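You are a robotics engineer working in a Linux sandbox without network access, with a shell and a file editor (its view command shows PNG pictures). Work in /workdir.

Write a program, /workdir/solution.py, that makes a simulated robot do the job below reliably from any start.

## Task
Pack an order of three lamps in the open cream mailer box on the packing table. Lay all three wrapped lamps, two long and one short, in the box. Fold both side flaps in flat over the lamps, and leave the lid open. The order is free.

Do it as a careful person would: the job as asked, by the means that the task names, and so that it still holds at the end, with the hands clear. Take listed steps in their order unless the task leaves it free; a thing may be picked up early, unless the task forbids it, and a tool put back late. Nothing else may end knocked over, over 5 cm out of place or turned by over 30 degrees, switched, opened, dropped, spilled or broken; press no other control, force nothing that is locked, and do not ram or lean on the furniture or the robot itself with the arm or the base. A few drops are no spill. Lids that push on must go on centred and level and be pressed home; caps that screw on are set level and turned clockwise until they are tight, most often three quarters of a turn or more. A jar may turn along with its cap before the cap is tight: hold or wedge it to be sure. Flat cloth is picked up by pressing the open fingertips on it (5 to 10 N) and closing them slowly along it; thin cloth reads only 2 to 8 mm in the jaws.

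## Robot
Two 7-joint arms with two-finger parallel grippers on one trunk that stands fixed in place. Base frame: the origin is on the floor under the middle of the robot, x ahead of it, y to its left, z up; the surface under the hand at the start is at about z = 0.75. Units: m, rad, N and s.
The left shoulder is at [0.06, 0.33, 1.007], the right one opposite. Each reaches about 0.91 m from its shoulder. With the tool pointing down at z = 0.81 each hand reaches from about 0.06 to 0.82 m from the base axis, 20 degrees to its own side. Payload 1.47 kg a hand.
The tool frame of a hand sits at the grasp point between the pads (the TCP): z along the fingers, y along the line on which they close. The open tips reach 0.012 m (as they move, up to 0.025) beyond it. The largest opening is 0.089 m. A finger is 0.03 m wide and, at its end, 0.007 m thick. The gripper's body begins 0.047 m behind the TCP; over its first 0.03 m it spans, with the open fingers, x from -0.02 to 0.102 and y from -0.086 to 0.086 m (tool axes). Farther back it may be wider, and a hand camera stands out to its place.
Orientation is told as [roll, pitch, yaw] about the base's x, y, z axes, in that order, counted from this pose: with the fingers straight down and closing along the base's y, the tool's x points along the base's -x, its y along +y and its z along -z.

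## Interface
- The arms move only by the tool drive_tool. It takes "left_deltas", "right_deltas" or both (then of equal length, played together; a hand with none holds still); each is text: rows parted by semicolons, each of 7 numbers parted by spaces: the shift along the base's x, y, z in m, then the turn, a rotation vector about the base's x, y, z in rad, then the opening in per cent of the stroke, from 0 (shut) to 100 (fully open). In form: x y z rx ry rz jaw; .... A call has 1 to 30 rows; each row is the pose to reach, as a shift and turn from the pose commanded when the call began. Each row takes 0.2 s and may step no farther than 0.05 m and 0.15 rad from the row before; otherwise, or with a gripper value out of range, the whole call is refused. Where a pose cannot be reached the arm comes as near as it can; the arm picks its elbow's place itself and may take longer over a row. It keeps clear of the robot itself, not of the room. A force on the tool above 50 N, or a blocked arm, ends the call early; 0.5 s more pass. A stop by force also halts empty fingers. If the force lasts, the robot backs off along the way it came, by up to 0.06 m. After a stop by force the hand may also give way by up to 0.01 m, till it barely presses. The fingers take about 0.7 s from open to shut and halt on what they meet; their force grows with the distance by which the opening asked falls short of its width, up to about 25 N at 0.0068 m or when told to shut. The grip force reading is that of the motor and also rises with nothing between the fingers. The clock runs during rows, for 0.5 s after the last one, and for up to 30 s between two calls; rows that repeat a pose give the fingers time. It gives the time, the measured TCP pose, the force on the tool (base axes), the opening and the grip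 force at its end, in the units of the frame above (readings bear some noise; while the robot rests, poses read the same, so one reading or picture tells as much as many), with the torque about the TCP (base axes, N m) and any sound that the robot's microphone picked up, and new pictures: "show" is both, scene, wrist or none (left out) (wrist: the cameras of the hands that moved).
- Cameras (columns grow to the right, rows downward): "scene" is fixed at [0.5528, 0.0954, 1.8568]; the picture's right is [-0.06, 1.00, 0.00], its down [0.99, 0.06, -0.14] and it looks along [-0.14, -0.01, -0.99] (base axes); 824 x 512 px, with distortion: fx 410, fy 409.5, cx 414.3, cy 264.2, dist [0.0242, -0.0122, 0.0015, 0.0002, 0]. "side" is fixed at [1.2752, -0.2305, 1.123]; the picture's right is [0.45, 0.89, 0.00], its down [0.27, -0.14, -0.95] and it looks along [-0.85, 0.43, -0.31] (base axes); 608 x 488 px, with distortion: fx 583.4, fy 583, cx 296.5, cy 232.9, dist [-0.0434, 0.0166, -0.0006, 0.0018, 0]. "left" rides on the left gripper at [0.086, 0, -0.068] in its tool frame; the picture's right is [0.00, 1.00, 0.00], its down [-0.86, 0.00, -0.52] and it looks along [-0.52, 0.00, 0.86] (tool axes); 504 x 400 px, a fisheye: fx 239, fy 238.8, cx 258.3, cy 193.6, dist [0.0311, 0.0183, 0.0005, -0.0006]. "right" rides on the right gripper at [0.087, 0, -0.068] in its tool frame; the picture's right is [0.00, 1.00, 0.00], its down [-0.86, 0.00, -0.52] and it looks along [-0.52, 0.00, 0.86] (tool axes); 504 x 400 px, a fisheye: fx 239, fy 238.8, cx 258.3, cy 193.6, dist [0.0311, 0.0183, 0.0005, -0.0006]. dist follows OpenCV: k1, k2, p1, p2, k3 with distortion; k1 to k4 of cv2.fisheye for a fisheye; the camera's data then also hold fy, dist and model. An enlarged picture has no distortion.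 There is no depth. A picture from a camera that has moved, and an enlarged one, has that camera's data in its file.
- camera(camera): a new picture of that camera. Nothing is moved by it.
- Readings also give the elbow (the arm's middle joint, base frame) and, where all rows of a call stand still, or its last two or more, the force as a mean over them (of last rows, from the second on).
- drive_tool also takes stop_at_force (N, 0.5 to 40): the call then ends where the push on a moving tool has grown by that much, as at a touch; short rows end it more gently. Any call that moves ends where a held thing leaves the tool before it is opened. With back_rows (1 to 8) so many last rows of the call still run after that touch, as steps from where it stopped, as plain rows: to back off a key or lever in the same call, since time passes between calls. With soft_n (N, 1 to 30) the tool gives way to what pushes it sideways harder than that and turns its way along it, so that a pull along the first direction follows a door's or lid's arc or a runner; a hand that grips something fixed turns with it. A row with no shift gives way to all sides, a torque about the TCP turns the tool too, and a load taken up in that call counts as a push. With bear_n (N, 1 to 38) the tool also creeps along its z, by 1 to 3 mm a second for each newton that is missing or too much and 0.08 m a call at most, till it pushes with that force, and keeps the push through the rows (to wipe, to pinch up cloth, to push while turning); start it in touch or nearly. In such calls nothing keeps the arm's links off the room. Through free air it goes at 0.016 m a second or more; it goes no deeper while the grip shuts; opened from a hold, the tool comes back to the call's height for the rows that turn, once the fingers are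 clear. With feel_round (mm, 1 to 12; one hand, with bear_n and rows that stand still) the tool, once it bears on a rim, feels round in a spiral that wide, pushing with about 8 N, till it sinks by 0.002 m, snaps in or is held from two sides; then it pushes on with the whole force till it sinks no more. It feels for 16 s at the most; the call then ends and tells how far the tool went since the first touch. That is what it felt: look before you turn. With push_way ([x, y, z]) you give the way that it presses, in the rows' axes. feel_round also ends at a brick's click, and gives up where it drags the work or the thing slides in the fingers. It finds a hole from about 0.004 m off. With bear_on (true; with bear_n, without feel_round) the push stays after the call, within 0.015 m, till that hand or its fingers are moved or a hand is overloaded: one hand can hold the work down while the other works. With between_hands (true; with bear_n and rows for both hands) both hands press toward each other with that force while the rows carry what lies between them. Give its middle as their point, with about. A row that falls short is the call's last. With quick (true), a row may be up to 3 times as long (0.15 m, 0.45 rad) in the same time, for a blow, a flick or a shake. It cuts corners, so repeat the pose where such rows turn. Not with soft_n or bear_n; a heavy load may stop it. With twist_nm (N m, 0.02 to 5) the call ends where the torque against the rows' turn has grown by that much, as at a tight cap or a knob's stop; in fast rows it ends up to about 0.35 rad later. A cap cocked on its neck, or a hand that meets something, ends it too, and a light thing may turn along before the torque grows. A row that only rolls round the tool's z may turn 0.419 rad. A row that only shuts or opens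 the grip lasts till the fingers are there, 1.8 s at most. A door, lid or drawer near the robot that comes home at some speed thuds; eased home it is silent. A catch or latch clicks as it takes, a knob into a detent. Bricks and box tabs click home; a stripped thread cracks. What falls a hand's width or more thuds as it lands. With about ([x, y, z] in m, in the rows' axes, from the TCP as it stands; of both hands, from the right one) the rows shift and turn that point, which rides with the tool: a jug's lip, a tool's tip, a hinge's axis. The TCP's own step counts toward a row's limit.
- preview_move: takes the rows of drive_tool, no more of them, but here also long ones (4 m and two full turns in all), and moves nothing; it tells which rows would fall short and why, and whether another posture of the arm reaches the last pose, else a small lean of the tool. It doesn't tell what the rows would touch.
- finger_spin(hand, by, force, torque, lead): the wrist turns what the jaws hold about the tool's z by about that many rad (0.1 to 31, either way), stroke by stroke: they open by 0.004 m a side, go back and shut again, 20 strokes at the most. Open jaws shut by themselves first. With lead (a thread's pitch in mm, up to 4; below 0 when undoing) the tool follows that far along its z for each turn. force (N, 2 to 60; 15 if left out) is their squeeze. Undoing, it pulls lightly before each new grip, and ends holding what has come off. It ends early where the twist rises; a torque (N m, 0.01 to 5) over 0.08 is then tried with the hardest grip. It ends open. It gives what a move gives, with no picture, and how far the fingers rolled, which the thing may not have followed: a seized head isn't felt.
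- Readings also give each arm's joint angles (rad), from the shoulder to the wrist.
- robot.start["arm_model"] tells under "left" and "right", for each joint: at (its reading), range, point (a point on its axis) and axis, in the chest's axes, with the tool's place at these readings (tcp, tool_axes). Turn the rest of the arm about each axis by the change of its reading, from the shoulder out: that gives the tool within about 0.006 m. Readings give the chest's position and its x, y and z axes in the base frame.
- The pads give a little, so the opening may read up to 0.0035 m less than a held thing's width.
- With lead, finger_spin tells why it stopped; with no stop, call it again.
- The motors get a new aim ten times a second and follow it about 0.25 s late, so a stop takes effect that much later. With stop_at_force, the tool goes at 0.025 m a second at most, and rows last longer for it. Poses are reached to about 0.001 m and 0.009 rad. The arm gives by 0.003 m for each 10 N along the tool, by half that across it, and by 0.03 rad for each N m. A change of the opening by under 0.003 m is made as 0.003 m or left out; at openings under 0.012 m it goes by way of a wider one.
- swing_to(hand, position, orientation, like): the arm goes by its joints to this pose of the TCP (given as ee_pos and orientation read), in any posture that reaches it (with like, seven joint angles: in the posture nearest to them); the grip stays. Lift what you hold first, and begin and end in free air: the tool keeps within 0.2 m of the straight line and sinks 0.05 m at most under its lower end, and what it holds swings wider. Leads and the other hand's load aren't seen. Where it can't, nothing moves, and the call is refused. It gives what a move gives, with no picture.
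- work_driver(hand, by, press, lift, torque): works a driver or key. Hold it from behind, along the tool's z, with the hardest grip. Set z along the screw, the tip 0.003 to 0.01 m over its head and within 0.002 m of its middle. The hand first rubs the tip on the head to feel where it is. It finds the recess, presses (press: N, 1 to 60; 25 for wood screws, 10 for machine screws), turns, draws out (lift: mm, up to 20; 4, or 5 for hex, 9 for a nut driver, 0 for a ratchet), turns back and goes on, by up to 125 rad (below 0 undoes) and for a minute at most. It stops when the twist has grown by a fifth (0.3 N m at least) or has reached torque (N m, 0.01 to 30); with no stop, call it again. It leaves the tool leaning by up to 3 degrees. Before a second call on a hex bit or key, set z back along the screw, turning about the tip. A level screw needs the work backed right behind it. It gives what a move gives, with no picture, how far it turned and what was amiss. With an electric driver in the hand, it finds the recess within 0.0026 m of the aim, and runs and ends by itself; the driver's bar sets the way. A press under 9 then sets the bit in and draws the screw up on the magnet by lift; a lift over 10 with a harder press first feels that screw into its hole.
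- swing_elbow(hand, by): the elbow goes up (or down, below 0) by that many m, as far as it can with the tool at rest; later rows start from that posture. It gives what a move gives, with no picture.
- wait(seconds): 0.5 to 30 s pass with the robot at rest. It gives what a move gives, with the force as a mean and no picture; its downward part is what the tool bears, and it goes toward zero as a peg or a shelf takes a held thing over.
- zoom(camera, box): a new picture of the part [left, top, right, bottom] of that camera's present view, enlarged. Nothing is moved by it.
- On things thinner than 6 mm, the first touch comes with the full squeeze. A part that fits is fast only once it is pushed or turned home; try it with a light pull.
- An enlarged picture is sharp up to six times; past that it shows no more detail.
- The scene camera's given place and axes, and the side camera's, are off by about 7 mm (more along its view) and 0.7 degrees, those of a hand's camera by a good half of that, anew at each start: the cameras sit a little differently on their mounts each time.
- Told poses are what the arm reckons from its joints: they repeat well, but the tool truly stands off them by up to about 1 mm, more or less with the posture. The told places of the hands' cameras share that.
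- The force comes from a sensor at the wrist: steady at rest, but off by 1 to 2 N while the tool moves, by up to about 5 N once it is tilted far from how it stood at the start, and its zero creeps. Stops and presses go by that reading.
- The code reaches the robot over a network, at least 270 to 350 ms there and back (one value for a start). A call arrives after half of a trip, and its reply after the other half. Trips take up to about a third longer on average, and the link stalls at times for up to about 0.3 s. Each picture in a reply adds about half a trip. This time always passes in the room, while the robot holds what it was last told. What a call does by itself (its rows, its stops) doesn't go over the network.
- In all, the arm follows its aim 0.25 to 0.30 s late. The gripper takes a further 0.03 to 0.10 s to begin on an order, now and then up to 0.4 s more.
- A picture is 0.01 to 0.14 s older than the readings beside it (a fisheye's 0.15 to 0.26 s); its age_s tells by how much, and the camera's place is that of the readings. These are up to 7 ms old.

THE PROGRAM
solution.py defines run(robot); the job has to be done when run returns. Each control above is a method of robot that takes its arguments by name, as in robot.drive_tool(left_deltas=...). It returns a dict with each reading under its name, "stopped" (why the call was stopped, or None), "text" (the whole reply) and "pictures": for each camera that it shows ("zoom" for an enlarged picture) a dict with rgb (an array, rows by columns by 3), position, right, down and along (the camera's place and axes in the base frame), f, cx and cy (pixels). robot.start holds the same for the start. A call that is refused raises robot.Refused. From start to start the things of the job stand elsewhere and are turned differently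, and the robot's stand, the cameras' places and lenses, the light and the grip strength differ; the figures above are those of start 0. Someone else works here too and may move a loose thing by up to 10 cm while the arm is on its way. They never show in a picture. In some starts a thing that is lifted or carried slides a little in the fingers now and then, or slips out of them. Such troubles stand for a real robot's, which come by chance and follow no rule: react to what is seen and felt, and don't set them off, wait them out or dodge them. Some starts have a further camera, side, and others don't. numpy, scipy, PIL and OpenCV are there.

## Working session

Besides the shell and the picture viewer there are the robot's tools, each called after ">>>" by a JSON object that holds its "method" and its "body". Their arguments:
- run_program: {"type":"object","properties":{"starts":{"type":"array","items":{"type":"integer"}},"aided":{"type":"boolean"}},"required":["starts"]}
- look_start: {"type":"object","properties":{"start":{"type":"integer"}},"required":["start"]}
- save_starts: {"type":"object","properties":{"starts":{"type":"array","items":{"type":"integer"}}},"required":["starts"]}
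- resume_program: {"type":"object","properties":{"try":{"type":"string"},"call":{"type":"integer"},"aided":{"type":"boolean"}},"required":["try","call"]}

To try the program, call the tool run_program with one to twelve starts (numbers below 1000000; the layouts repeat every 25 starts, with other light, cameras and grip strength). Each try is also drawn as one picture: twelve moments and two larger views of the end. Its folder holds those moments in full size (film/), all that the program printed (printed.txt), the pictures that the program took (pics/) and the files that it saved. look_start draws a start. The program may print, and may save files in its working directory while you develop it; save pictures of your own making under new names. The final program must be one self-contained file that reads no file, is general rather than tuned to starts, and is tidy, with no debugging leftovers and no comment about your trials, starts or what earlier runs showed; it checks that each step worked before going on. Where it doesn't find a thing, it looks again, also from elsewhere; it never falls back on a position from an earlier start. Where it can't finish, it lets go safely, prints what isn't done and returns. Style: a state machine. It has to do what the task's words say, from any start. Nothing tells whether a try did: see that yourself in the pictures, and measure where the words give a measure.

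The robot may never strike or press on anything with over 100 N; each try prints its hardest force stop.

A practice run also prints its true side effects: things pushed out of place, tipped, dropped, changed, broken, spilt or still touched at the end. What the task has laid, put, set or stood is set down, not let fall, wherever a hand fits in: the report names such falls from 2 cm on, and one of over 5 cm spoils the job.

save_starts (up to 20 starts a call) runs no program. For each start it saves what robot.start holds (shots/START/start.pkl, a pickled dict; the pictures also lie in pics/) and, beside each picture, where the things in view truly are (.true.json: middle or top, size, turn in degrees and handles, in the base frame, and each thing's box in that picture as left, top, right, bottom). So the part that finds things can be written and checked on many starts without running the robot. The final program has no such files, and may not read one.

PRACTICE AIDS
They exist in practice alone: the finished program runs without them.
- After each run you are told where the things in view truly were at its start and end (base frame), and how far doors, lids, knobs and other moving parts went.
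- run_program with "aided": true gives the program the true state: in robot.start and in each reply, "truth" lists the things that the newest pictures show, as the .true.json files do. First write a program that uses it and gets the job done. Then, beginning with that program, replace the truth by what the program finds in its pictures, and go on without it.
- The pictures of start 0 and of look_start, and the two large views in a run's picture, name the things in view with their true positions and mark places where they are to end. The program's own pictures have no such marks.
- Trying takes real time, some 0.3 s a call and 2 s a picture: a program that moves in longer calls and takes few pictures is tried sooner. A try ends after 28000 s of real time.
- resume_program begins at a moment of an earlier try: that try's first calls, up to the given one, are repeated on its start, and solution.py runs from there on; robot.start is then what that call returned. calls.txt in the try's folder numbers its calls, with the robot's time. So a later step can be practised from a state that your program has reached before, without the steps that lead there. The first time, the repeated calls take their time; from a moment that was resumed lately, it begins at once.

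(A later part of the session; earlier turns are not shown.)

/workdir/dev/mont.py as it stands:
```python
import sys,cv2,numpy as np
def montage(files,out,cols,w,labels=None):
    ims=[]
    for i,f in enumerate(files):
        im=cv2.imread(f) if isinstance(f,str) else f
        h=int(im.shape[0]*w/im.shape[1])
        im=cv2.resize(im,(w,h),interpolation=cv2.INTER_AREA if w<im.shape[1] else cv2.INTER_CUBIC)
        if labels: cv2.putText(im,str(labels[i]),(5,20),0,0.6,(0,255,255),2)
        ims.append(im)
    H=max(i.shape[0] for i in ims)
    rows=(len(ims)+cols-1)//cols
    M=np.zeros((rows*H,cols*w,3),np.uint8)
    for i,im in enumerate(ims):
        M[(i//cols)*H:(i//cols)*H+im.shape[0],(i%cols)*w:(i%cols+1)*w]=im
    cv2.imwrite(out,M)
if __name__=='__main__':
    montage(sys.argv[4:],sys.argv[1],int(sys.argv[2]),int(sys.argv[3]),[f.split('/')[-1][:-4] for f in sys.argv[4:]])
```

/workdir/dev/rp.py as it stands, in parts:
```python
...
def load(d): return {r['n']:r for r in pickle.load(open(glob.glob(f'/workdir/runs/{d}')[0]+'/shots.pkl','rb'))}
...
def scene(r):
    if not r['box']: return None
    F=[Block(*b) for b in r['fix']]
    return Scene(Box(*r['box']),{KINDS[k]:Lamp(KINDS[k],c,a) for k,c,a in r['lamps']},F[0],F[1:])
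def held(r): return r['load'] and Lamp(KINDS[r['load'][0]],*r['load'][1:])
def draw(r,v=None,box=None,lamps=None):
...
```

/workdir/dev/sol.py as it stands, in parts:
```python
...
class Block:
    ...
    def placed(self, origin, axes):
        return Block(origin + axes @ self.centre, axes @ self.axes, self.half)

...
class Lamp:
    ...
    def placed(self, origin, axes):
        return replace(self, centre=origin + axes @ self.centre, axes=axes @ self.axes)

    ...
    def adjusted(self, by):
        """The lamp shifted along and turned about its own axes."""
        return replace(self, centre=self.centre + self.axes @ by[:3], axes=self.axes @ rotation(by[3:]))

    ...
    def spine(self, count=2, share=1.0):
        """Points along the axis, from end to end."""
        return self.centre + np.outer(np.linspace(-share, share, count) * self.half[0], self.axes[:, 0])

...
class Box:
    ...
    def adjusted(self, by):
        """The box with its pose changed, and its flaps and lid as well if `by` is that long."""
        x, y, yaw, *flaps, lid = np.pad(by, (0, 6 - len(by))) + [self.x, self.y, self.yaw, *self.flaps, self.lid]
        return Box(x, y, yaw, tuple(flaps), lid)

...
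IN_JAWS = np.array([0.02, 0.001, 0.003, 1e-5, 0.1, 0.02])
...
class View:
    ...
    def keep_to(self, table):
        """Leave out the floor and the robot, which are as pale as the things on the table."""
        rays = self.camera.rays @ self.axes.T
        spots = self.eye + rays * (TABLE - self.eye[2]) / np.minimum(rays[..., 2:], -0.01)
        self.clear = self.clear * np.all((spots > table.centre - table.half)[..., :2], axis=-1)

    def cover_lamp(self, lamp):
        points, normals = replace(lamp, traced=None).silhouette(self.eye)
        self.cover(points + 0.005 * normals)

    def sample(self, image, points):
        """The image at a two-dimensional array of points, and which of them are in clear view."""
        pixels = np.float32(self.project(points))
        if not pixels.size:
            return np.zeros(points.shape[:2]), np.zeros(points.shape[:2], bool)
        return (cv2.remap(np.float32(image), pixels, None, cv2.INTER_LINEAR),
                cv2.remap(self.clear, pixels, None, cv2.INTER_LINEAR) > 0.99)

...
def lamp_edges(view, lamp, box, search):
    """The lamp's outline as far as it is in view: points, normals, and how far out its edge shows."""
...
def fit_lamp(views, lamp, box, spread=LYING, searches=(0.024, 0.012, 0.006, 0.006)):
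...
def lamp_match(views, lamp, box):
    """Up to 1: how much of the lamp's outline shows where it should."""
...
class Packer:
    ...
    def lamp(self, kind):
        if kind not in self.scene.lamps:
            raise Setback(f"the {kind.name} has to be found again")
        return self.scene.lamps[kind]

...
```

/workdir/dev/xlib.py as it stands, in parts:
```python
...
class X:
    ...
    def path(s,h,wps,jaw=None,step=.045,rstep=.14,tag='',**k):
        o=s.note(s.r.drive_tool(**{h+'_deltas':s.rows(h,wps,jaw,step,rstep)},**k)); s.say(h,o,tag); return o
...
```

```bash
cd /workdir/dev; cat > fh.py <<'E'
def follow_held(view, lamp, box, others):
    view = copy.copy(view)
    for other in others:
        view.cover_lamp(other)
    best, best_match = lamp, lamp_match([view], lamp, box) + HY
    for along, pitch in itertools.product((0, 0.02, -0.02), (0, 0.5, -0.5)):
        if best_match < TH or along == pitch == 0:
            slid = fit_lamp([view], lamp.adjusted(np.array([along, 0, 0, 0, pitch, 0])), box, IN_JAWS, SE)
            match = lamp_match([view], slid, box) - PP * abs(pitch) - 3*abs(along)
            if match > best_match:
                best, best_match = slid, match
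    return best
HY,TH,PP,SE=.08,.9,.5,(0.024, 0.012, 0.006, 0.006)
E
export OMP_NUM_THREADS=1; for v in "IN_JAWS=np.array([.02,.001,.003,1e-5,.1,.02])" "IN_JAWS=np.array([.02,.001,.01,1e-5,.02,.02])" "IN_JAWS=np.array([.02,.001,.01,1e-5,.05,.02]);HY=.03" "IN_JAWS=np.array([.02,.001,.01,1e-5,.1,.02]);HY=.02"  "IN_JAWS=np.array([.02,.0003,.01,1e-5,.03,.005]);HY=.0"; do echo $v; python hr.py "exec(open('fh.py').read())" "$v" | sed -n '1p;4,6p;9p'; done
```

```text
IN_JAWS=np.array([.02,.001,.003,1e-5,.1,.02])
141 rms [2.4 3.4 3.6 2.4 3. ] p90 [3.7 2.7 4.  3.6 3.4]
('022_start317014', 120) [ -5.2  11.6 -10.8   1.6   1.9]
('022_start404115', 85) [ -4.4  13.7  -2.7   0.8 -13.4]
('022_start901620', 111) [-4.6  8.1 -8.6  0.4 -4.6]
slid: [[-9, -19, -22, 1, 10], [-10, -21, -23, 10, 20], [0, 7, -3, -2, -8], [-4, 14, -3, 1, -13], [-1, 1, -2, 11, 0], [0, 9, -6, 4, -12]]
IN_JAWS=np.array([.02,.001,.01,1e-5,.02,.02])
141 rms [2.6 4.7 4.1 2.4 3. ] p90 [3.7 3.7 4.  3.6 3.4]
('022_start404115', 85) [ -5.   22.2  -0.2   0.8 -13.4]
('022_start317014', 120) [-4.1 14.1 -5.3  1.6  1.9]
('017_start14', 105) [-2.4  9.2 -3.9  0.4  2. ]
slid: [[-11, -32, -37, 1, 10], [-12, -29, -21, 10, 20], [-1, 8, -1, -2, -8], [-5, 22, 0, 1, -13], [0, -1, 1, 11, 0], [0, 6, -6, 4, -12]]
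IN_JAWS=np.array([.02,.001,.01,1e-5,.05,.02]);HY=.03
141 rms [2.5 4.9 4.  2.4 3. ] p90 [3.1 3.  4.  3.6 3.4]
('022_start404115', 85) [ -4.6  19.8  -1.8   0.8 -13.4]
('022_start317014', 120) [-4.7 13.  -8.9  1.6  1.9]
('022_start901620', 111) [-7.3 14.9 -2.   0.4 -4.6]
slid: [[-9, -37, -34, 1, 10], [-13, -26, -21, 10, 20], [-3, 7, -1, -2, -8], [-5, 20, -2, 1, -13], [0, -1, 0, 11, 0], [0, 4, -5, 4, -12]]
IN_JAWS=np.array([.02,.001,.01,1e-5,.1,.02]);HY=.02
141 rms [2.4 4.5 3.7 2.4 3. ] p90 [3.1 3.3 3.2 3.6 3.4]
('022_start404115', 85) [ -4.8  20.9  -1.1   0.8 -13.4]
('022_start317014', 120) [ -5.   12.4 -10.2   1.6   1.9]
('022_start901620', 111) [-7.2 13.8 -4.   0.4 -4.6]
slid: [[-9, -32, -30, 1, 10], [-12, -25, -22, 10, 20], [-3, 7, 0, -2, -8], [-5, 21, -1, 1, -13], [-2, 2, -1, 11, 0], [1, 5, -3, 4, -12]]
IN_JAWS=np.array([.02,.0003,.01,1e-5,.03,.005]);HY=.0
141 rms [2.5 5.  4.1 2.4 3. ] p90 [3.2 3.5 3.8 3.6 3.4]
('022_start404115', 85) [ -5.   21.8  -0.2   0.8 -13.4]
('022_start317014', 120) [-4.6 12.5 -9.1  1.6  1.9]
('022_start901620', 111) [-7.8 14.5 -1.1  0.4 -4.6]
slid: [[-9, -39, -36, 1, 10], [-13, -25, -20, 10, 20], [-2, 6, -2, -2, -8], [-5, 22, 0, 1, -13], [-2, 4, 0, 11, 0], [1, 4, -5, 4, -12]]
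```

```bash
cd /workdir; python - <<'E'
import sys; sys.path.insert(0,'dev')
from rp import *
A=load('022_start404115'); B=load('022_start317014'); n=[k for k in B if 112<k<121]; print(n)
montage([draw(r)[40:,130:390] for r in [A[81],A[83],A[85]]+[B[k] for k in n[-3:]]],'/workdir/dev/m.png',6,260)
E
```

```text
[113, 115, 118, 120]
```

View /workdir/dev/m.png

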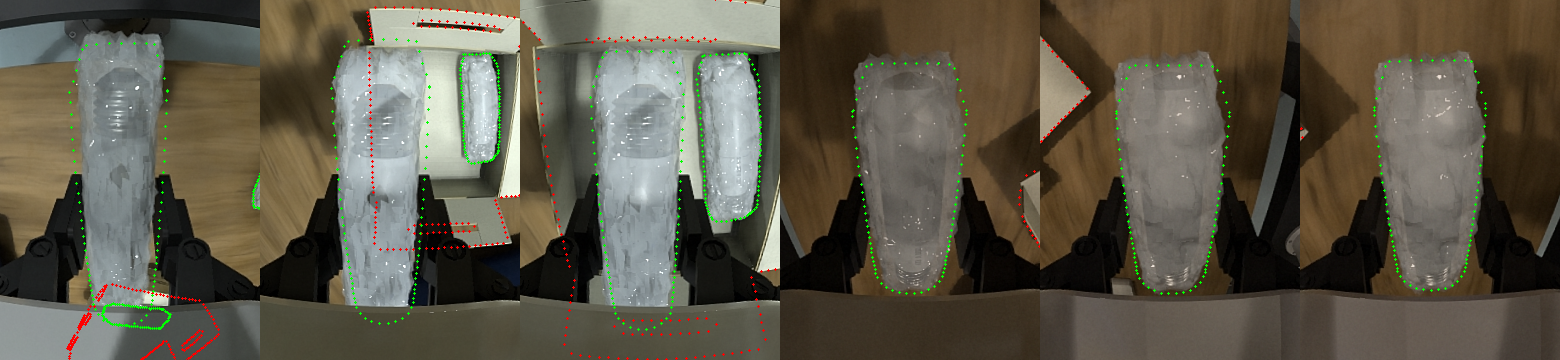

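```bash
cd /workdir/dev; cat > t13.py <<'E'
from hr import *
N=[(len(c[1]['load'][3][0]) if c[1]['load'][3] else 0) for _,c in C]; print(np.percentile(N,[0,5,10,25,50,100]))
for (name,c),n in zip(C,N):
    if n<35:
        o=[]
        for r in c[:3]:
            v=view(r); l=held(c[1]).placed(*r['tool']); h,_=v.sample(v.hue,l.spine(9,.7)[None]); v.keep_to(scene(r).table); o.append((round(float(np.median(h)),2),len(lamp_edges(v,replace(l,traced=None),scene(r).box,.008)[0]),round(lamp_match([v],replace(l,traced=None),scene(r).box),2)))
        print(name,c[0]['n'],c[0]['arm'],l.kind.name[:5],n,str(o).replace('np.float64',''),c[0]['tool'][0]*100)
E
python t13.py
```

```text
[ 0. 24. 27. 30. 34. 51.]
017_start0 33 left thick 31 [(0.14, 33, (0.66)), (0.13, 23, (0.48)), (0.14, 39, (0.73))] [24.  -1.2 78.2]
017_start0 98 left short 31 [(0.13, 31, (0.86)), (0.14, 31, (0.74)), (0.14, 29, (0.5))] [40.4 23.8 78.2]
017_start1 45 left thick 32 [(0.14, 32, (0.79)), (0.14, 31, (0.71)), (0.13, 32, (0.68))] [ 33.8 -27.1  78.3]
017_start14 65 left short 22 [(0.13, 22, (0.55)), (0.13, 18, (0.37)), (0.14, 29, (0.75))] [30.8 24.7 78.5]
017_start14 99 right thick 0 [(0.14, 20, (0.3)), (0.14, 17, (0.25)), (0.13, 32, (0.64))] [ 30.3 -37.4  78.2]
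017_start17 65 left thin  34 [(0.14, 35, (0.66)), (0.14, 31, (0.39)), (0.15, 32, (0.62))] [29.6 22.3 78.3]
017_start18 34 right thick 31 [(0.15, 31, (0.78)), (0.14, 26, (0.64)), (0.14, 29, (0.66))] [ 30.9 -40.2  78.2]
017_start18 70 left short 33 [(0.13, 34, (0.87)), (0.14, 24, (0.61)), (0.14, 27, (0.77))] [42.3 29.3 78.2]
017_start20 65 left thin  34 [(0.14, 35, (0.67)), (0.13, 32, (0.61)), (0.15, 40, (0.75))] [35.6 21.8 78.3]
017_start20 98 left short 31 [(0.14, 32, (0.88)), (0.15, 30, (0.66)), (0.14, 32, (0.64))] [60.5 37.4 78.3]
018_start1 45 left thick 32 [(0.14, 32, (0.78)), (0.14, 31, (0.7)), (0.14, 32, (0.68))] [ 33.8 -27.1  78.3]
018_start1 133 left short 31 [(0.13, 49, (0.48)), (0.13, 31, (0.68)), (0.13, 56, (0.67))] [46.  19.6 78.4]
018_start16 33 left thick 34 [(0.15, 34, (0.69)), (0.15, 21, (0.45)), (0.14, 33, (0.69))] [ 32.5 -29.5  78.1]
018_start16 67 left thin  30 [(0.14, 31, (0.65)), (0.14, 29, (0.61)), (0.14, 30, (0.61))] [40.3 -1.3 78.2]
018_start16 100 left short 28 [(0.15, 28, (0.75)), (0.15, 26, (0.68)), (0.14, 27, (0.27))] [45.2 28.2 78.3]
018_start19 112 left short 27 [(0.14, 27, (0.76)), (0.14, 25, (0.65)), (0.14, 27, (0.47))] [42.   3.4 78.4]
018_start21 99 left short 33 [(0.14, 34, (0.91)), (0.14, 25, (0.67)), (0.14, 34, (0.61))] [42.7 30.9 78.2]
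018_start22 45 left thick 33 [(0.14, 33, (0.79)), (0.14, 27, (0.68)), (0.14, 37, (0.79))] [ 35.8 -18.5  78.3]
018_start22 79 left thin  32 [(0.13, 33, (0.65)), (0.13, 26, (0.59)), (0.14, 30, (0.66))] [36.6  5.9 78.3]
018_start22 112 left short 29 [(0.14, 30, (0.82)), (0.14, 30, (0.71)), (0.13, 30, (0.53))] [48.6 14.3 78.4]
018_start23 82 left thin  34 [(0.13, 35, (0.68)), (0.13, 21, (0.25)), (0.14, 32, (0.64))] [27.7 14.7 78.3]
018_start23 117 left short 25 [(0.14, 25, (0.72)), (0.14, 20, (0.64)), (0.14, 26, (0.48))] [53.3 38.9 78.2]
018_start24 81 left thin  34 [(0.15, 34, (0.63)), (0.15, 31, (0.6)), (0.15, 33, (0.49))] [40.   1.4 78.3]
018_start24 113 left short 26 [(0.14, 27, (0.76)), (0.14, 25, (0.63)), (0.15, 28, (0.33))] [35.6 25.6 78.2]
018_start6 65 left thin  34 [(0.15, 34, (0.66)), (0.15, 34, (0.55)), (0.15, 33, (0.37))] [42.  12.8 78.3]
018_start6 98 left short 0 [(0.15, 18, (0.26)), (0.15, 20, (0.29)), (0.14, 30, (0.47))] [24.5 10.3 78.3]
019_start25 33 left thick 30 [(0.14, 31, (0.71)), (0.13, 23, (0.51)), (0.14, 36, (0.76))] [24.  -1.1 78.1]
019_start25 67 left thin  31 [(0.14, 31, (0.71)), (0.14, 32, (0.71)), (0.15, 32, (0.67))] [40.2 -2.9 78.3]
019_start25 99 left short 28 [(0.13, 29, (0.71)), (0.13, 28, (0.49)), (0.14, 28, (0.52))] [40.5 23.3 78.3]
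019_start26 45 left thick 34 [(0.14, 34, (0.78)), (0.14, 31, (0.6)), (0.14, 34, (0.7))] [ 33.9 -27.2  78.3]
019_start27 96 left thin  29 [(0.14, 29, (0.47)), (0.14, 21, (0.26)), (0.14, 36, (0.68))] [33.   6.1 78.3]
019_start27 129 left short 33 [(0.14, 35, (0.84)), (0.14, 25, (0.64)), (0.14, 32, (0.54))] [35.4 18.5 78.2]
019_start28 101 right short 24 [(0.14, 26, (0.57)), (0.13, 18, (0.28)), (0.13, 32, (0.41))] [31.1 21.1 78.4]
019_start29 47 left short 28 [(0.13, 28, (0.78)), (0.13, 27, (0.73)), (0.13, 28, (0.75))] [43.  26.5 78.4]
019_start29 81 left thin  33 [(0.14, 34, (0.71)), (0.14, 33, (0.66)), (0.14, 34, (0.7))] [38.2  1.2 78.2]
019_start29 139 left thick 33 [(0.13, 35, (0.71)), (0.14, 31, (0.73)), (0.13, 33, (0.62))] [ 44.8 -10.   78.3]
019_start30 79 left thin  33 [(0.14, 33, (0.75)), (0.13, 27, (0.57)), (0.14, 33, (0.67))] [32.4 -0.2 78.3]
019_start30 112 left short 30 [(0.13, 30, (0.86)), (0.13, 22, (0.68)), (0.14, 30, (0.48))] [32.  20.5 78.2]
019_start31 64 left thin  33 [(0.14, 34, (0.63)), (0.14, 31, (0.55)), (0.14, 31, (0.65))] [42.  12.9 78.2]
019_start31 97 left short 25 [(0.14, 25, (0.69)), (0.13, 20, (0.42)), (0.15, 28, (0.47))] [23.8 10.3 78.3]
019_start32 112 left short 27 [(0.13, 27, (0.75)), (0.13, 27, (0.71)), (0.14, 27, (0.5))] [46.3 23.3 78.4]
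019_start33 78 left thin  34 [(0.15, 34, (0.75)), (0.14, 34, (0.73)), (0.15, 35, (0.72))] [47.7  5.4 78.2]
019_start34 77 left short 30 [(0.13, 31, (0.82)), (0.13, 28, (0.76)), (0.13, 31, (0.81))] [48.9 12.8 78.4]
019_start35 85 left thick 34 [(0.14, 34, (0.77)), (0.14, 31, (0.69)), (0.15, 34, (0.75))] [ 34.1 -34.2  78.3]
019_start35 120 left short 29 [(0.14, 30, (0.82)), (0.14, 29, (0.75)), (0.15, 28, (0.64))] [50.5 30.3 78.4]
019_start36 33 left thick 34 [(0.13, 34, (0.76)), (0.14, 25, (0.65)), (0.14, 33, (0.7))] [ 38.3 -25.7  78.1]
019_start36 96 left thin  23 [(0.13, 23, (0.39)), (0.13, 25, (0.33)), (0.13, 33, (0.43))] [35.3 -6.9 78.3]
019_start36 129 left short 34 [(0.13, 35, (0.91)), (0.14, 25, (0.58)), (0.14, 27, (0.45))] [42.2 10.5 78.2]
020_start37 156 left short 29 [(0.14, 30, (0.78)), (0.13, 21, (0.54)), (0.15, 30, (0.58))] [30.2 28.1 78.4]
020_start39 82 left short 31 [(0.13, 32, (0.77)), (0.13, 25, (0.56)), (0.13, 35, (0.84))] [30.7 24.8 78.4]
020_start39 116 right thick 28 [(0.14, 28, (0.51)), (0.14, 22, (0.4)), (0.14, 33, (0.49))] [ 30.4 -37.5  78.2]
020_start40 32 left thin  29 [(0.14, 29, (0.64)), (0.13, 27, (0.54)), (0.14, 38, (0.71))] [30.9  4.8 78.2]
020_start40 74 right thick 30 [(0.14, 30, (0.68)), (0.14, 25, (0.62)), (0.15, 29, (0.67))] [ 34.7 -35.1  78.3]
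020_start41 134 left short 34 [(0.13, 36, (0.87)), (0.13, 26, (0.58)), (0.14, 26, (0.32))] [45.2 28.3 78.2]
020_start42 67 left thin  34 [(0.14, 35, (0.67)), (0.14, 32, (0.45)), (0.15, 35, (0.65))] [29.5 22.3 78.3]
022_start100012 45 left thick 34 [(0.14, 34, (0.76)), (0.13, 32, (0.7)), (0.15, 34, (0.65))] [ 34.7 -15.6  78.4]
022_start100012 80 left thin  34 [(0.14, 34, (0.68)), (0.14, 31, (0.58)), (0.14, 34, (0.62))] [43.4  3.2 78.4]
022_start100012 113 left short 29 [(0.14, 29, (0.79)), (0.13, 19, (0.52)), (0.15, 29, (0.51))] [30.2 27.9 78.4]
022_start1923 48 left thick 34 [(0.14, 34, (0.71)), (0.14, 28, (0.6)), (0.14, 35, (0.68))] [ 38.7 -30.   78.2]
022_start1923 82 left thin  27 [(0.14, 27, (0.63)), (0.14, 18, (0.27)), (0.14, 30, (0.6))] [27.6 14.7 78.3]
022_start250113 79 left thin  34 [(0.14, 34, (0.68)), (0.14, 31, (0.57)), (0.14, 33, (0.55))] [59.  -8.2 78.3]
022_start317014 32 left thin  30 [(0.13, 31, (0.69)), (0.13, 30, (0.63)), (0.14, 32, (0.63))] [31.8 -3.6 78.4]
022_start317014 65 left short 0 [(0.13, 20, (0.47)), (0.12, 16, (0.3)), (0.13, 28, (0.69))] [30.9 24.6 78.4]
022_start317014 109 right thick 0 [(0.14, 19, (0.28)), (0.14, 18, (0.3)), (0.14, 32, (0.63))] [ 30.3 -37.5  78.2]
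022_start317014 140 left thick 33 [(0.14, 33, (0.73)), (0.13, 33, (0.67)), (0.14, 32, (0.6))] [40.1 -0.  78.3]
022_start404115 79 left thin  0 [(0.14, 21, (0.28)), (0.13, 21, (0.24)), (0.15, 30, (0.51))] [31.5  5.  78.2]
022_start404115 112 left short 29 [(0.14, 29, (0.81)), (0.14, 26, (0.62)), (0.14, 28, (0.18))] [40.  29.5 78.2]
022_start512216 33 left thick 34 [(0.14, 34, (0.78)), (0.14, 23, (0.46)), (0.14, 33, (0.74))] [ 32.6 -29.2  78.2]
022_start512216 67 left thin  30 [(0.13, 31, (0.65)), (0.13, 29, (0.52)), (0.14, 31, (0.66))] [40.2 -1.2 78.2]
022_start512216 99 left short 27 [(0.13, 27, (0.74)), (0.14, 24, (0.53)), (0.14, 27, (0.29))] [45.1 28.4 78.2]
022_start55721 101 left short 29 [(0.13, 30, (0.79)), (0.14, 26, (0.69)), (0.14, 31, (0.62))] [42.8 31.1 78.4]
022_start600317 65 left thin  34 [(0.14, 35, (0.64)), (0.14, 32, (0.42)), (0.15, 35, (0.7))] [29.7 22.4 78.2]
022_start733418 70 left short 30 [(0.13, 30, (0.86)), (0.14, 26, (0.73)), (0.14, 31, (0.87))] [42.2 29.4 78.2]
022_start7822 45 left thick 33 [(0.14, 33, (0.75)), (0.13, 26, (0.65)), (0.13, 35, (0.73))] [ 35.8 -18.6  78.3]
022_start7822 79 left thin  32 [(0.13, 32, (0.74)), (0.13, 26, (0.58)), (0.14, 30, (0.62))] [36.8  5.8 78.3]
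022_start7822 112 left short 29 [(0.14, 30, (0.77)), (0.14, 30, (0.63)), (0.13, 30, (0.58))] [48.8 14.3 78.4]
022_start820519 101 left short 29 [(0.14, 29, (0.77)), (0.14, 29, (0.75)), (0.14, 29, (0.47))] [42.8  3.8 78.3]
022_start901620 65 left thin  29 [(0.14, 30, (0.32)), (0.14, 25, (0.2)), (0.14, 35, (0.44))] [37.3 22.8 78.2]
022_start901620 97 left short 34 [(0.14, 34, (0.87)), (0.15, 32, (0.57)), (0.15, 26, (0.54))] [60.4 37.5 78.2]
022_start901620 122 right short 34 [(0.0, 60, (-0.09)), (0.14, 34, (0.24)), (0.14, 35, (0.33))] [ 50.5   6.5 105.5]
```

```bash
cd /workdir; ls; ls dev; wc -l dev/src/*
```

```text
dev
pics
runs
shots
solution.py
start0
build.sh
c1.py
carries.pkl
col.py
dbg.py
dist.py
e1.py
e2.py
e3.py
e4.py
ed.py
fault.py
fh.py
good_022.py
good_022_with_dbg.py
h.sh
hand.py
hc.py
hr.py
hue.py
layouts.png
lg.sh
m.png
m1.png
m2.png
m3.png
mont.py
pl.py
plot.py
rp.py
s.sh
sm.py
sol.py
sol_v1.py
src
summ.py
sv.py
t1.py
t10.py
t11.py
t12.py
t13.py
t2.py
t3.py
t4.py
t5.py
t9.py
tail.py
truth.py
xlib.py
  129 dev/src/p1_base.py
  222 dev/src/p2_arm.py
  194 dev/src/p3_things.py
  432 dev/src/p4_vision.py
  306 dev/src/p5_plan.py
  418 dev/src/p6_job.py
 1701 total
```

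```bash
cd /workdir; cat dev/src/p6_job.py
```

```text
# --------------------------------------------------------------------------- the job

class State(Enum):
    START = auto()
    SURVEY = auto()         # look the whole table over
    CHOOSE = auto()         # decide on the next step from what is known
    SLIDE = auto()          # bring the box within reach or off a lamp, or put it back
    PICK = auto()
    LAY = auto()            # the held lamp into the box
    STAGE = auto()          # the held lamp onto the table, for a better grasp
    NUDGE = auto()          # a lamp in the box to the wall, to make room
    FOLD = auto()
    RECOVER = auto()
    GIVE_UP = auto()
    DONE = auto()


class Packer:
    """The state machine.  Each state is the method of its name, which returns the next state."""

    MOST_STEPS, MOST_SETBACKS = 160, 14

    def __init__(self, robot):
        self.robot = robot
        self.arms = [Arm(robot, name) for name in ("left", "right")]
        self.cameras = {arm: Camera(robot.start["pictures"][arm.name]) for arm in self.arms}
        self.table = self.scene = None
        self.home = None                                # where the box would stand if the hands had not moved it
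        self.kind = self.side = self.station = None     # what the chosen step is about
        self.stroke = None                              # the one that is under way
        self.laid = {}                                  # the lamps set down in the box, and their nudges since
        self.trouble, self.setbacks = None, Counter()
        self.surveys = 0
        self.fresh = False                              # nothing was touched since the last survey
        self.box_pushed = False                         # a hand may have shifted the box since it was last seen

    def run(self):
        state = State.START
        for _ in range(self.MOST_STEPS):
            self.stroke = None
            try:
                state = getattr(self, state.name.lower())()
            except (Setback, self.robot.Refused) as trouble:
                print(f"{state.name.lower()}: {trouble}")
                if self.stroke:
                    self.stroke.arm.failed.append(self.stroke)
                self.trouble = trouble
                self.setbacks[state] += 1
                state = State.RECOVER if sum(self.setbacks.values()) < self.MOST_SETBACKS else State.GIVE_UP
            if state is State.DONE:
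                return
        self.give_up()

    # ---- states

    def start(self):
        for arm in sorted(self.arms, key=lambda arm: arm.side * arm.point[1]):
            arm.park()
        return State.SURVEY

    def survey(self):
        aside = (0, 25 * DEG, -25 * DEG)[self.surveys % 3]      # each survey looks from elsewhere
        self.surveys += 1
        views = []
        for arm in self.arms:
            for point, axes in (([0.40, arm.side * 0.28, 1.10], tool_axes(aside, 18 * DEG)),
                                ([0.56, arm.side * 0.18, 1.10], tool_axes(aside - arm.side * 80 * DEG, 25 * DEG))):
                self.go(arm, np.array(point), axes)
                views.append(self.snap(arm))
        if not self.table:
            self.table = find_table(views)
            for view in views:
                view.keep_to(self.table)
        box = find_box(views, self.scene.box if self.scene else Box(0.0, 0.0, 0.0))
        if box_match(views, box) < 0.6:
            raise Setback("the box is not to be seen")
        for arm, spin in itertools.product(reversed(self.arms), (-80 * DEG, 80 * DEG)):
            pose = viewpoint(arm, box.to_world([0, 0.05, RIM]), arm.side * spin + aside, abs(aside))
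            if pose:
                with suppress(self.robot.Refused):
                    self.go(arm, *pose)
                    views.append(self.snap(arm))
        box = self.read_box(views, find_box(views, box))
        self.see_box(box)
        self.scene = self.read_scene(views, box)
        self.fresh = True
        for kind in self.missing():
            raise Setback(f"the {kind.name} is not to be seen")
        return State.CHOOSE

    def choose(self):
        arm = self.holder()
        if arm:
            regrasp = self.trouble and self.setbacks[State.LAY] > 1
            return State.STAGE if regrasp or not plan_lay(self.scene, arm, arm.load) else State.LAY
        if self.missing():
            return State.SURVEY
        self.trouble = self.station = None
        for lamp in self.scene.packed():        # one that has fallen in is taken up and laid properly
            if lamp.kind not in self.laid and easy(plan_direct(self.scene, self.arms, lamp), 12.0):
                self.kind = lamp.kind
                return State.PICK
        return self.choose_packing() if self.scene.loose() else self.choose_closing()

    def choose_packing(self):
        scene = self.scene
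        self.station, in_the_way = plan_station(scene, self.arms)
        if self.station is not scene.box and not in_the_way:
            return State.SLIDE
        self.station = self.station if in_the_way else None
        amiss = [lamp for lamp in scene.loose() if scene.box.bears(lamp)]
        for lamp, side in self.off_the_walls():
            if not amiss and self.laid.get(lamp.kind, 0) < 2 and plan_nudge(scene, self.arms, lamp, side):
                self.kind, self.side = lamp.kind, side
                return State.NUDGE
            amiss.append(lamp)
        for candidates in (amiss, in_the_way, scene.loose()):
            costs = {lamp.kind: stroke.cost + KINDS.index(lamp.kind)
                     for lamp in candidates if (stroke := self.plan_pick(lamp))}
            if costs:
                self.kind = min(costs, key=costs.get)
                return State.PICK
        raise Setback("no lamp can be grasped")

    def choose_closing(self):
        box = self.scene.box
        standing = [side for side in SIDES if box.flap(side) > FLAT]
        if self.out_of_place():
            self.station = self.home
            pinch, handle = self.plan_slide()
            if pinch:
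                standing.remove(handle)
                if not standing:
                    return State.SLIDE
        if standing:
            self.side = min(standing, key=lambda side: box.flap_sheet(side).centre[0])
            return State.FOLD
        if not self.fresh:
            return State.SURVEY
        for arm in self.arms:
            arm.park()
        return self.report()

    def slide(self):
        pinch = self.approach(lambda: self.plan_slide()[0])
        arm, box = pinch.arm, self.scene.box
        arm.creep(pinch.way)
        arm.set_jaw(0.0)
        point, axes = box.to_own(arm.point), box.axes.T @ arm.axes
        shift = self.station.shift_from(box)
        stages = [box.adjusted(share * shift) for share in np.linspace(0, 1, 25)]
        try:
            if not arm.drive([(stage.to_world(point), stage.axes @ axes) for stage in stages], stop_at_force=12):
                raise Setback("the box does not slide")
        finally:
            turned = arm.axes @ axes.T
            x, y, _ = arm.point - turned @ point
            self.scene = self.scene.with_box(replace(box, x=x, y=y, yaw=np.arctan2(turned[1, 0], turned[0, 0])))
            arm.set_jaw(pinch.opening)
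            arm.line(arm.point + turned @ box.axes.T @ (pinch.way[0] - pinch.way[1]), step=0.015)
        self.withdraw(arm)
        return State.CHOOSE

    def pick(self):
        grasp = self.approach(lambda: self.plan_pick(self.lamp(self.kind)))
        arm = grasp.arm
        arm.creep(grasp.way)
        self.look(arm)
        held = self.lamp(self.kind).seen_from(arm.point, arm.axes)
        if abs(held.centre[0]) > 0.04 or abs(held.centre[1]) > 0.012:
            raise Setback(f"the {self.kind.name} is not between the fingers")
        if not arm.grip(self.kind.width):
            raise Setback(f"the {self.kind.name} was not gripped")
        lamp = self.squared_in_jaws(held).placed(*arm.measured())
        arm.load = trace_lamp(self.snap(arm), lamp, self.scene.box).seen_from(*arm.measured())
        self.scene = self.scene.without(self.kind)
        self.laid.pop(self.kind, None)
        self.withdraw(arm)
        return State.STAGE if self.station else State.CHOOSE

    def lay(self):
        arm = self.holder()
        kind = arm.load.kind
        self.set_down(self.approach(lambda: plan_lay(self.scene, arm, arm.load)))
        self.laid[kind] = 0
        self.withdraw(arm)
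        if self.lamp(kind) not in self.scene.packed():
            raise Setback(f"the {kind.name} does not lie well in the box")
        return State.CHOOSE

    def stage(self):
        arm = self.holder()
        self.set_down(self.approach(lambda: plan_stage(self.scene, self.arms, arm, self.station or self.scene.box)))
        self.withdraw(arm)
        return State.CHOOSE

    def nudge(self):
        stroke = self.approach(lambda: plan_nudge(self.scene, self.arms, self.lamp(self.kind), self.side))
        arm, box, lamp = stroke.arm, self.scene.box, self.lamp(self.kind)
        arm.creep(stroke.way[0])
        arm.feel(stroke.way[1], force=5.0, step=0.004)
        arm.line(arm.point + 0.006 * unit(stroke.way[0] - stroke.way[1]))
        x, _, z = box.to_own(lamp.centre)
        at_wall = box.to_world([x, self.side * (INNER_Y - lamp.half[1]), z])
        self.scene = self.scene.with_lamp(Lamp(self.kind, at_wall, box.axes))
        self.laid[self.kind] = self.laid.get(self.kind, 0) + 1
        self.withdraw(arm)
        return State.CHOOSE

    def fold(self):
        stroke = self.approach(lambda: plan_fold(self.scene, self.arms, self.side))
        arm = stroke.arm
        arm.creep(stroke.way[0])
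        arm.creep(stroke.way[1:-1], force=6.0)
        arm.touch_down(stroke.way[-1])
        self.scene = replace(self.scene, box=self.scene.box.with_flap(self.side, 0.0))
        self.withdraw(arm)
        return State.CHOOSE

    def recover(self):
        for arm in self.arms:
            if arm.load and not (arm.holding() or arm.grip(arm.jaw - 0.008)):
                print(f"The {arm.load.kind.name} has slipped out of the {arm.name} hand.")
                arm.load = None
            if not arm.load and 0 < arm.jaw < KINDS[0].width:       # let go of a lamp that is only half gripped
                arm.set_jaw(max(arm.width, LAMP_HEIGHT) + LET_GO)
            arm.rise()
        self.station = None
        return State.CHOOSE if isinstance(self.trouble, Rethink) else State.SURVEY

    def give_up(self):
        for step in (self.recover, self.put_load_down, self.put_box_back, *(arm.park for arm in self.arms)):
            with suppress(Setback, self.robot.Refused):
                step()
        return self.report()

    def put_load_down(self):
        arm = self.holder()
        if arm:
            with suppress(Setback, self.robot.Refused):
                stroke = plan_stage(self.scene, [], arm, self.scene.box)
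                if stroke:
                    self.go(arm, at_height(stroke.way[0], TRAVEL), stroke.axes)
            arm.feel(at_height(arm.point, TABLE + 0.02), step=0.003)
            arm.load = None
            arm.set_jaw(arm.width + 2 * LET_GO)

    def put_box_back(self):
        if self.scene and self.out_of_place():
            self.station = self.home
            self.slide()

    def report(self):
        packed = [lamp.kind for lamp in self.scene.packed()] if self.scene else []
        undone = [f"the {kind.name} is not in the box" for kind in KINDS if kind not in packed]
        if not self.scene or max(self.scene.box.flaps) > FLAT:
            undone.append("the side flaps are not both folded in")
        if self.scene and self.out_of_place(0.04):
            undone.append("the box is not back in its place")
        if undone or not self.fresh:
            print("Not done: " + ("; ".join(undone) or "the last check") + ".")
        else:
            print("All three lamps lie in the box, both side flaps are folded in, and the lid is open.")
        return State.DONE

    # ---- decisions

    def holder(self):
        return next((arm for arm in self.arms if arm.load), None)

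    def missing(self):
        known = [*self.scene.lamps, *(arm.load.kind for arm in self.arms if arm.load)]
        return [kind for kind in KINDS if kind not in known]

    def out_of_place(self, allowed=0.022):
        return self.scene.box.distance_to(self.home) > allowed

    def off_the_walls(self):
        """The packed lamps that have to make room, each with the side that it is to go to."""
        box, packed = self.scene.box, self.scene.packed()
        sides = (-1, 1)
        if len(packed) == 1:            # the nearer wall, or else the one away from the robot
            sides = (1 if box.to_own(packed[0].centre)[1] + 0.02 * box.axes[0, 1] > 0 else -1,)
        return [(lamp, side) for lamp, side in zip(packed, sides)
                if side * box.to_own(lamp.centre)[1] + lamp.half[1] < INNER_Y - 0.009]

    def plan_pick(self, lamp):
        """A grasp that leads straight to the box, unless a much safer one is to be had."""
        anyhow = plan_any_grasp(self.scene, self.arms, lamp)
        return cheapest([plan_direct(self.scene, self.arms, lamp), anyhow and replace(anyhow, cost=anyhow.cost + 7)])

    def plan_slide(self):
        """The best pinch for sliding the box to its station, and the flap that it takes."""
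        pinches = {plan_pinch(self.scene, self.arms, self.station, side): side for side in SIDES}
        return cheapest(pinches), pinches[cheapest(pinches)]

    @staticmethod
    def squared_in_jaws(held):
        """The closing jaws centre a lamp and turn it along their pads."""
        normal = np.sign(held.axes[1, 1]) * np.eye(3)[1]
        return Lamp(held.kind, held.centre * [1, 0, 1], rotation(np.cross(held.axes[:, 1], normal)) @ held.axes)

    # ---- moves

    def go(self, arm, point, axes):
        for other in self.arms:
            if other is not arm:
                other.park()
        arm.travel(point, axes)

    def approach(self, plan):
        """Come down over a stroke's first point by stages, looking and planning anew at each."""
        self.fresh, stroke, tried = False, plan(), None
        if not stroke:
            raise Setback("there is no safe way to do this")
        for _ in range(9):
            arm, steps = stroke.arm, stroke.arm.way_up(stroke.way[0])
            if not arm.load:
                arm.jaw = stroke.opening
            aligned = norm(turn_between(arm.axes, stroke.axes)) < 13 * DEG
            if aligned and norm(steps[arm.GATE] - arm.point) < 0.02:
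                arm.line(steps[arm.GATE], stroke.axes)
                self.stroke = stroke
                self.box_pushed |= len(stroke.way) > 1
                return stroke
            if tried:
                tried.arm.failed.append(tried)
            if aligned and norm(steps[arm.HOVER] - arm.point) < 0.04:
                arm.line(steps[[arm.HOVER, arm.GATE]], stroke.axes, step=0.02)
                tried = stroke
            else:
                self.go(arm, steps[arm.HOVER], stroke.axes)
                tried = None
            self.look(arm)
            stroke = plan()
            if not stroke:
                raise Rethink("from close by, there is no safe way to do this")
        raise Setback("the plan keeps changing")

    def set_down(self, stroke):
        arm = stroke.arm
        arm.touch_down(stroke.way[0])
        lamp, arm.load = arm.load.placed(arm.point, arm.axes), None
        arm.set_jaw(max(stroke.opening, arm.width + LET_GO))
        self.scene = self.scene.with_lamp(laid_flat(lamp, self.scene.box))

    def withdraw(self, arm):
        arm.rise()
        self.look(arm)

    # ---- looking

    def snap(self, arm):
        """A view from that hand.  A lamp in its jaws is measured, and then left out of the view."""
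        picture = self.robot.camera(camera=arm.name)["pictures"][arm.name]
        view = View(self.cameras[arm], picture, arm.measured(), arm.width)
        if self.table:
            view.keep_to(self.table)
        if arm.load:
            if not arm.holding():
                raise Setback(f"the {arm.name} hand is empty")
            lamp = follow_held(view, arm.load.placed(*arm.measured()), self.scene.box, self.scene.lamps.values())
            arm.load = lamp.seen_from(*arm.measured())
            view.cover_lamp(lamp)
        return view

    def look(self, arm):
        """Bring up to date what this hand has close before it, and search for what has gone from its place."""
        view, box = self.snap(arm), self.scene.box
        if view.shows(box) and norm(view.eye - box.origin) < 0.45:
            box = fit_box([view], box, (24, 12, 6, 3), hinges=0.03)
            if box_match([view], box) < 0.78 or box.distance_to(self.scene.box) > 0.022:
                raise Setback("the box is not as it was")
            self.see_box(box)
        for kind, lamp in self.scene.lamps.items():
            if in_good_view(view, lamp, box):
                lamp = fit_lamp([view], lamp, box)
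                if lamp_gone([view], lamp, box):
                    print(f"The {kind.name} is not where it was.")
                    self.scene = self.scene.without(kind)
                else:
                    self.scene = self.scene.with_lamp(lamp)

    def see_box(self, box):
        """Take note of where the box is.  If someone else has moved it, that is its place now."""
        if not self.scene:
            self.scene, self.home = Scene(box, {}, self.table, []), box
        if not self.box_pushed and box.distance_to(self.scene.box) > 0.022:
            self.home = self.home.adjusted(box.shift_from(self.scene.box))
        self.scene, self.box_pushed = self.scene.with_box(box), False

    def lamp(self, kind):
        if kind not in self.scene.lamps:
            raise Setback(f"the {kind.name} has to be found again")
        return self.scene.lamps[kind]

    def read_box(self, views, box):
        box = fit_box(views, read_flaps(views, box), hinges=0.1)
        if any(view.shows(box) and box_match([view], box) < 0.7 for view in views):
            raise Setback("the pictures of the box do not agree")
        if not self.scene:
            learn_cream(views, box)
        return fit_box(views, box, (12, 8, 5, 3, 3), hinges=0.03, calibrate=not self.scene)

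    def read_scene(self, views, box):
        scene = Scene(box, {}, self.table, find_bin(views))
        if min(box.flaps) < 45 * DEG:       # under a folded flap, the packed lamps show only in part
            scene = replace(scene, lamps={lamp.kind: lamp for lamp in self.scene.packed()
                                          if not lamp_gone(views, lamp, box, least=0.3)})
        known = [*scene.lamps, *(arm.load.kind for arm in self.arms if arm.load)]
        for lamp in find_lamps(views, [kind for kind in KINDS if kind not in known], box, scene.table, scene.fixtures):
            scene = scene.with_lamp(lamp)
        clutter = find_clutter(views, box, scene.table, scene.obstacles() + box.sheets())
        return replace(scene, fixtures=scene.fixtures + clutter)


def run(robot):
    Packer(robot).run()
```

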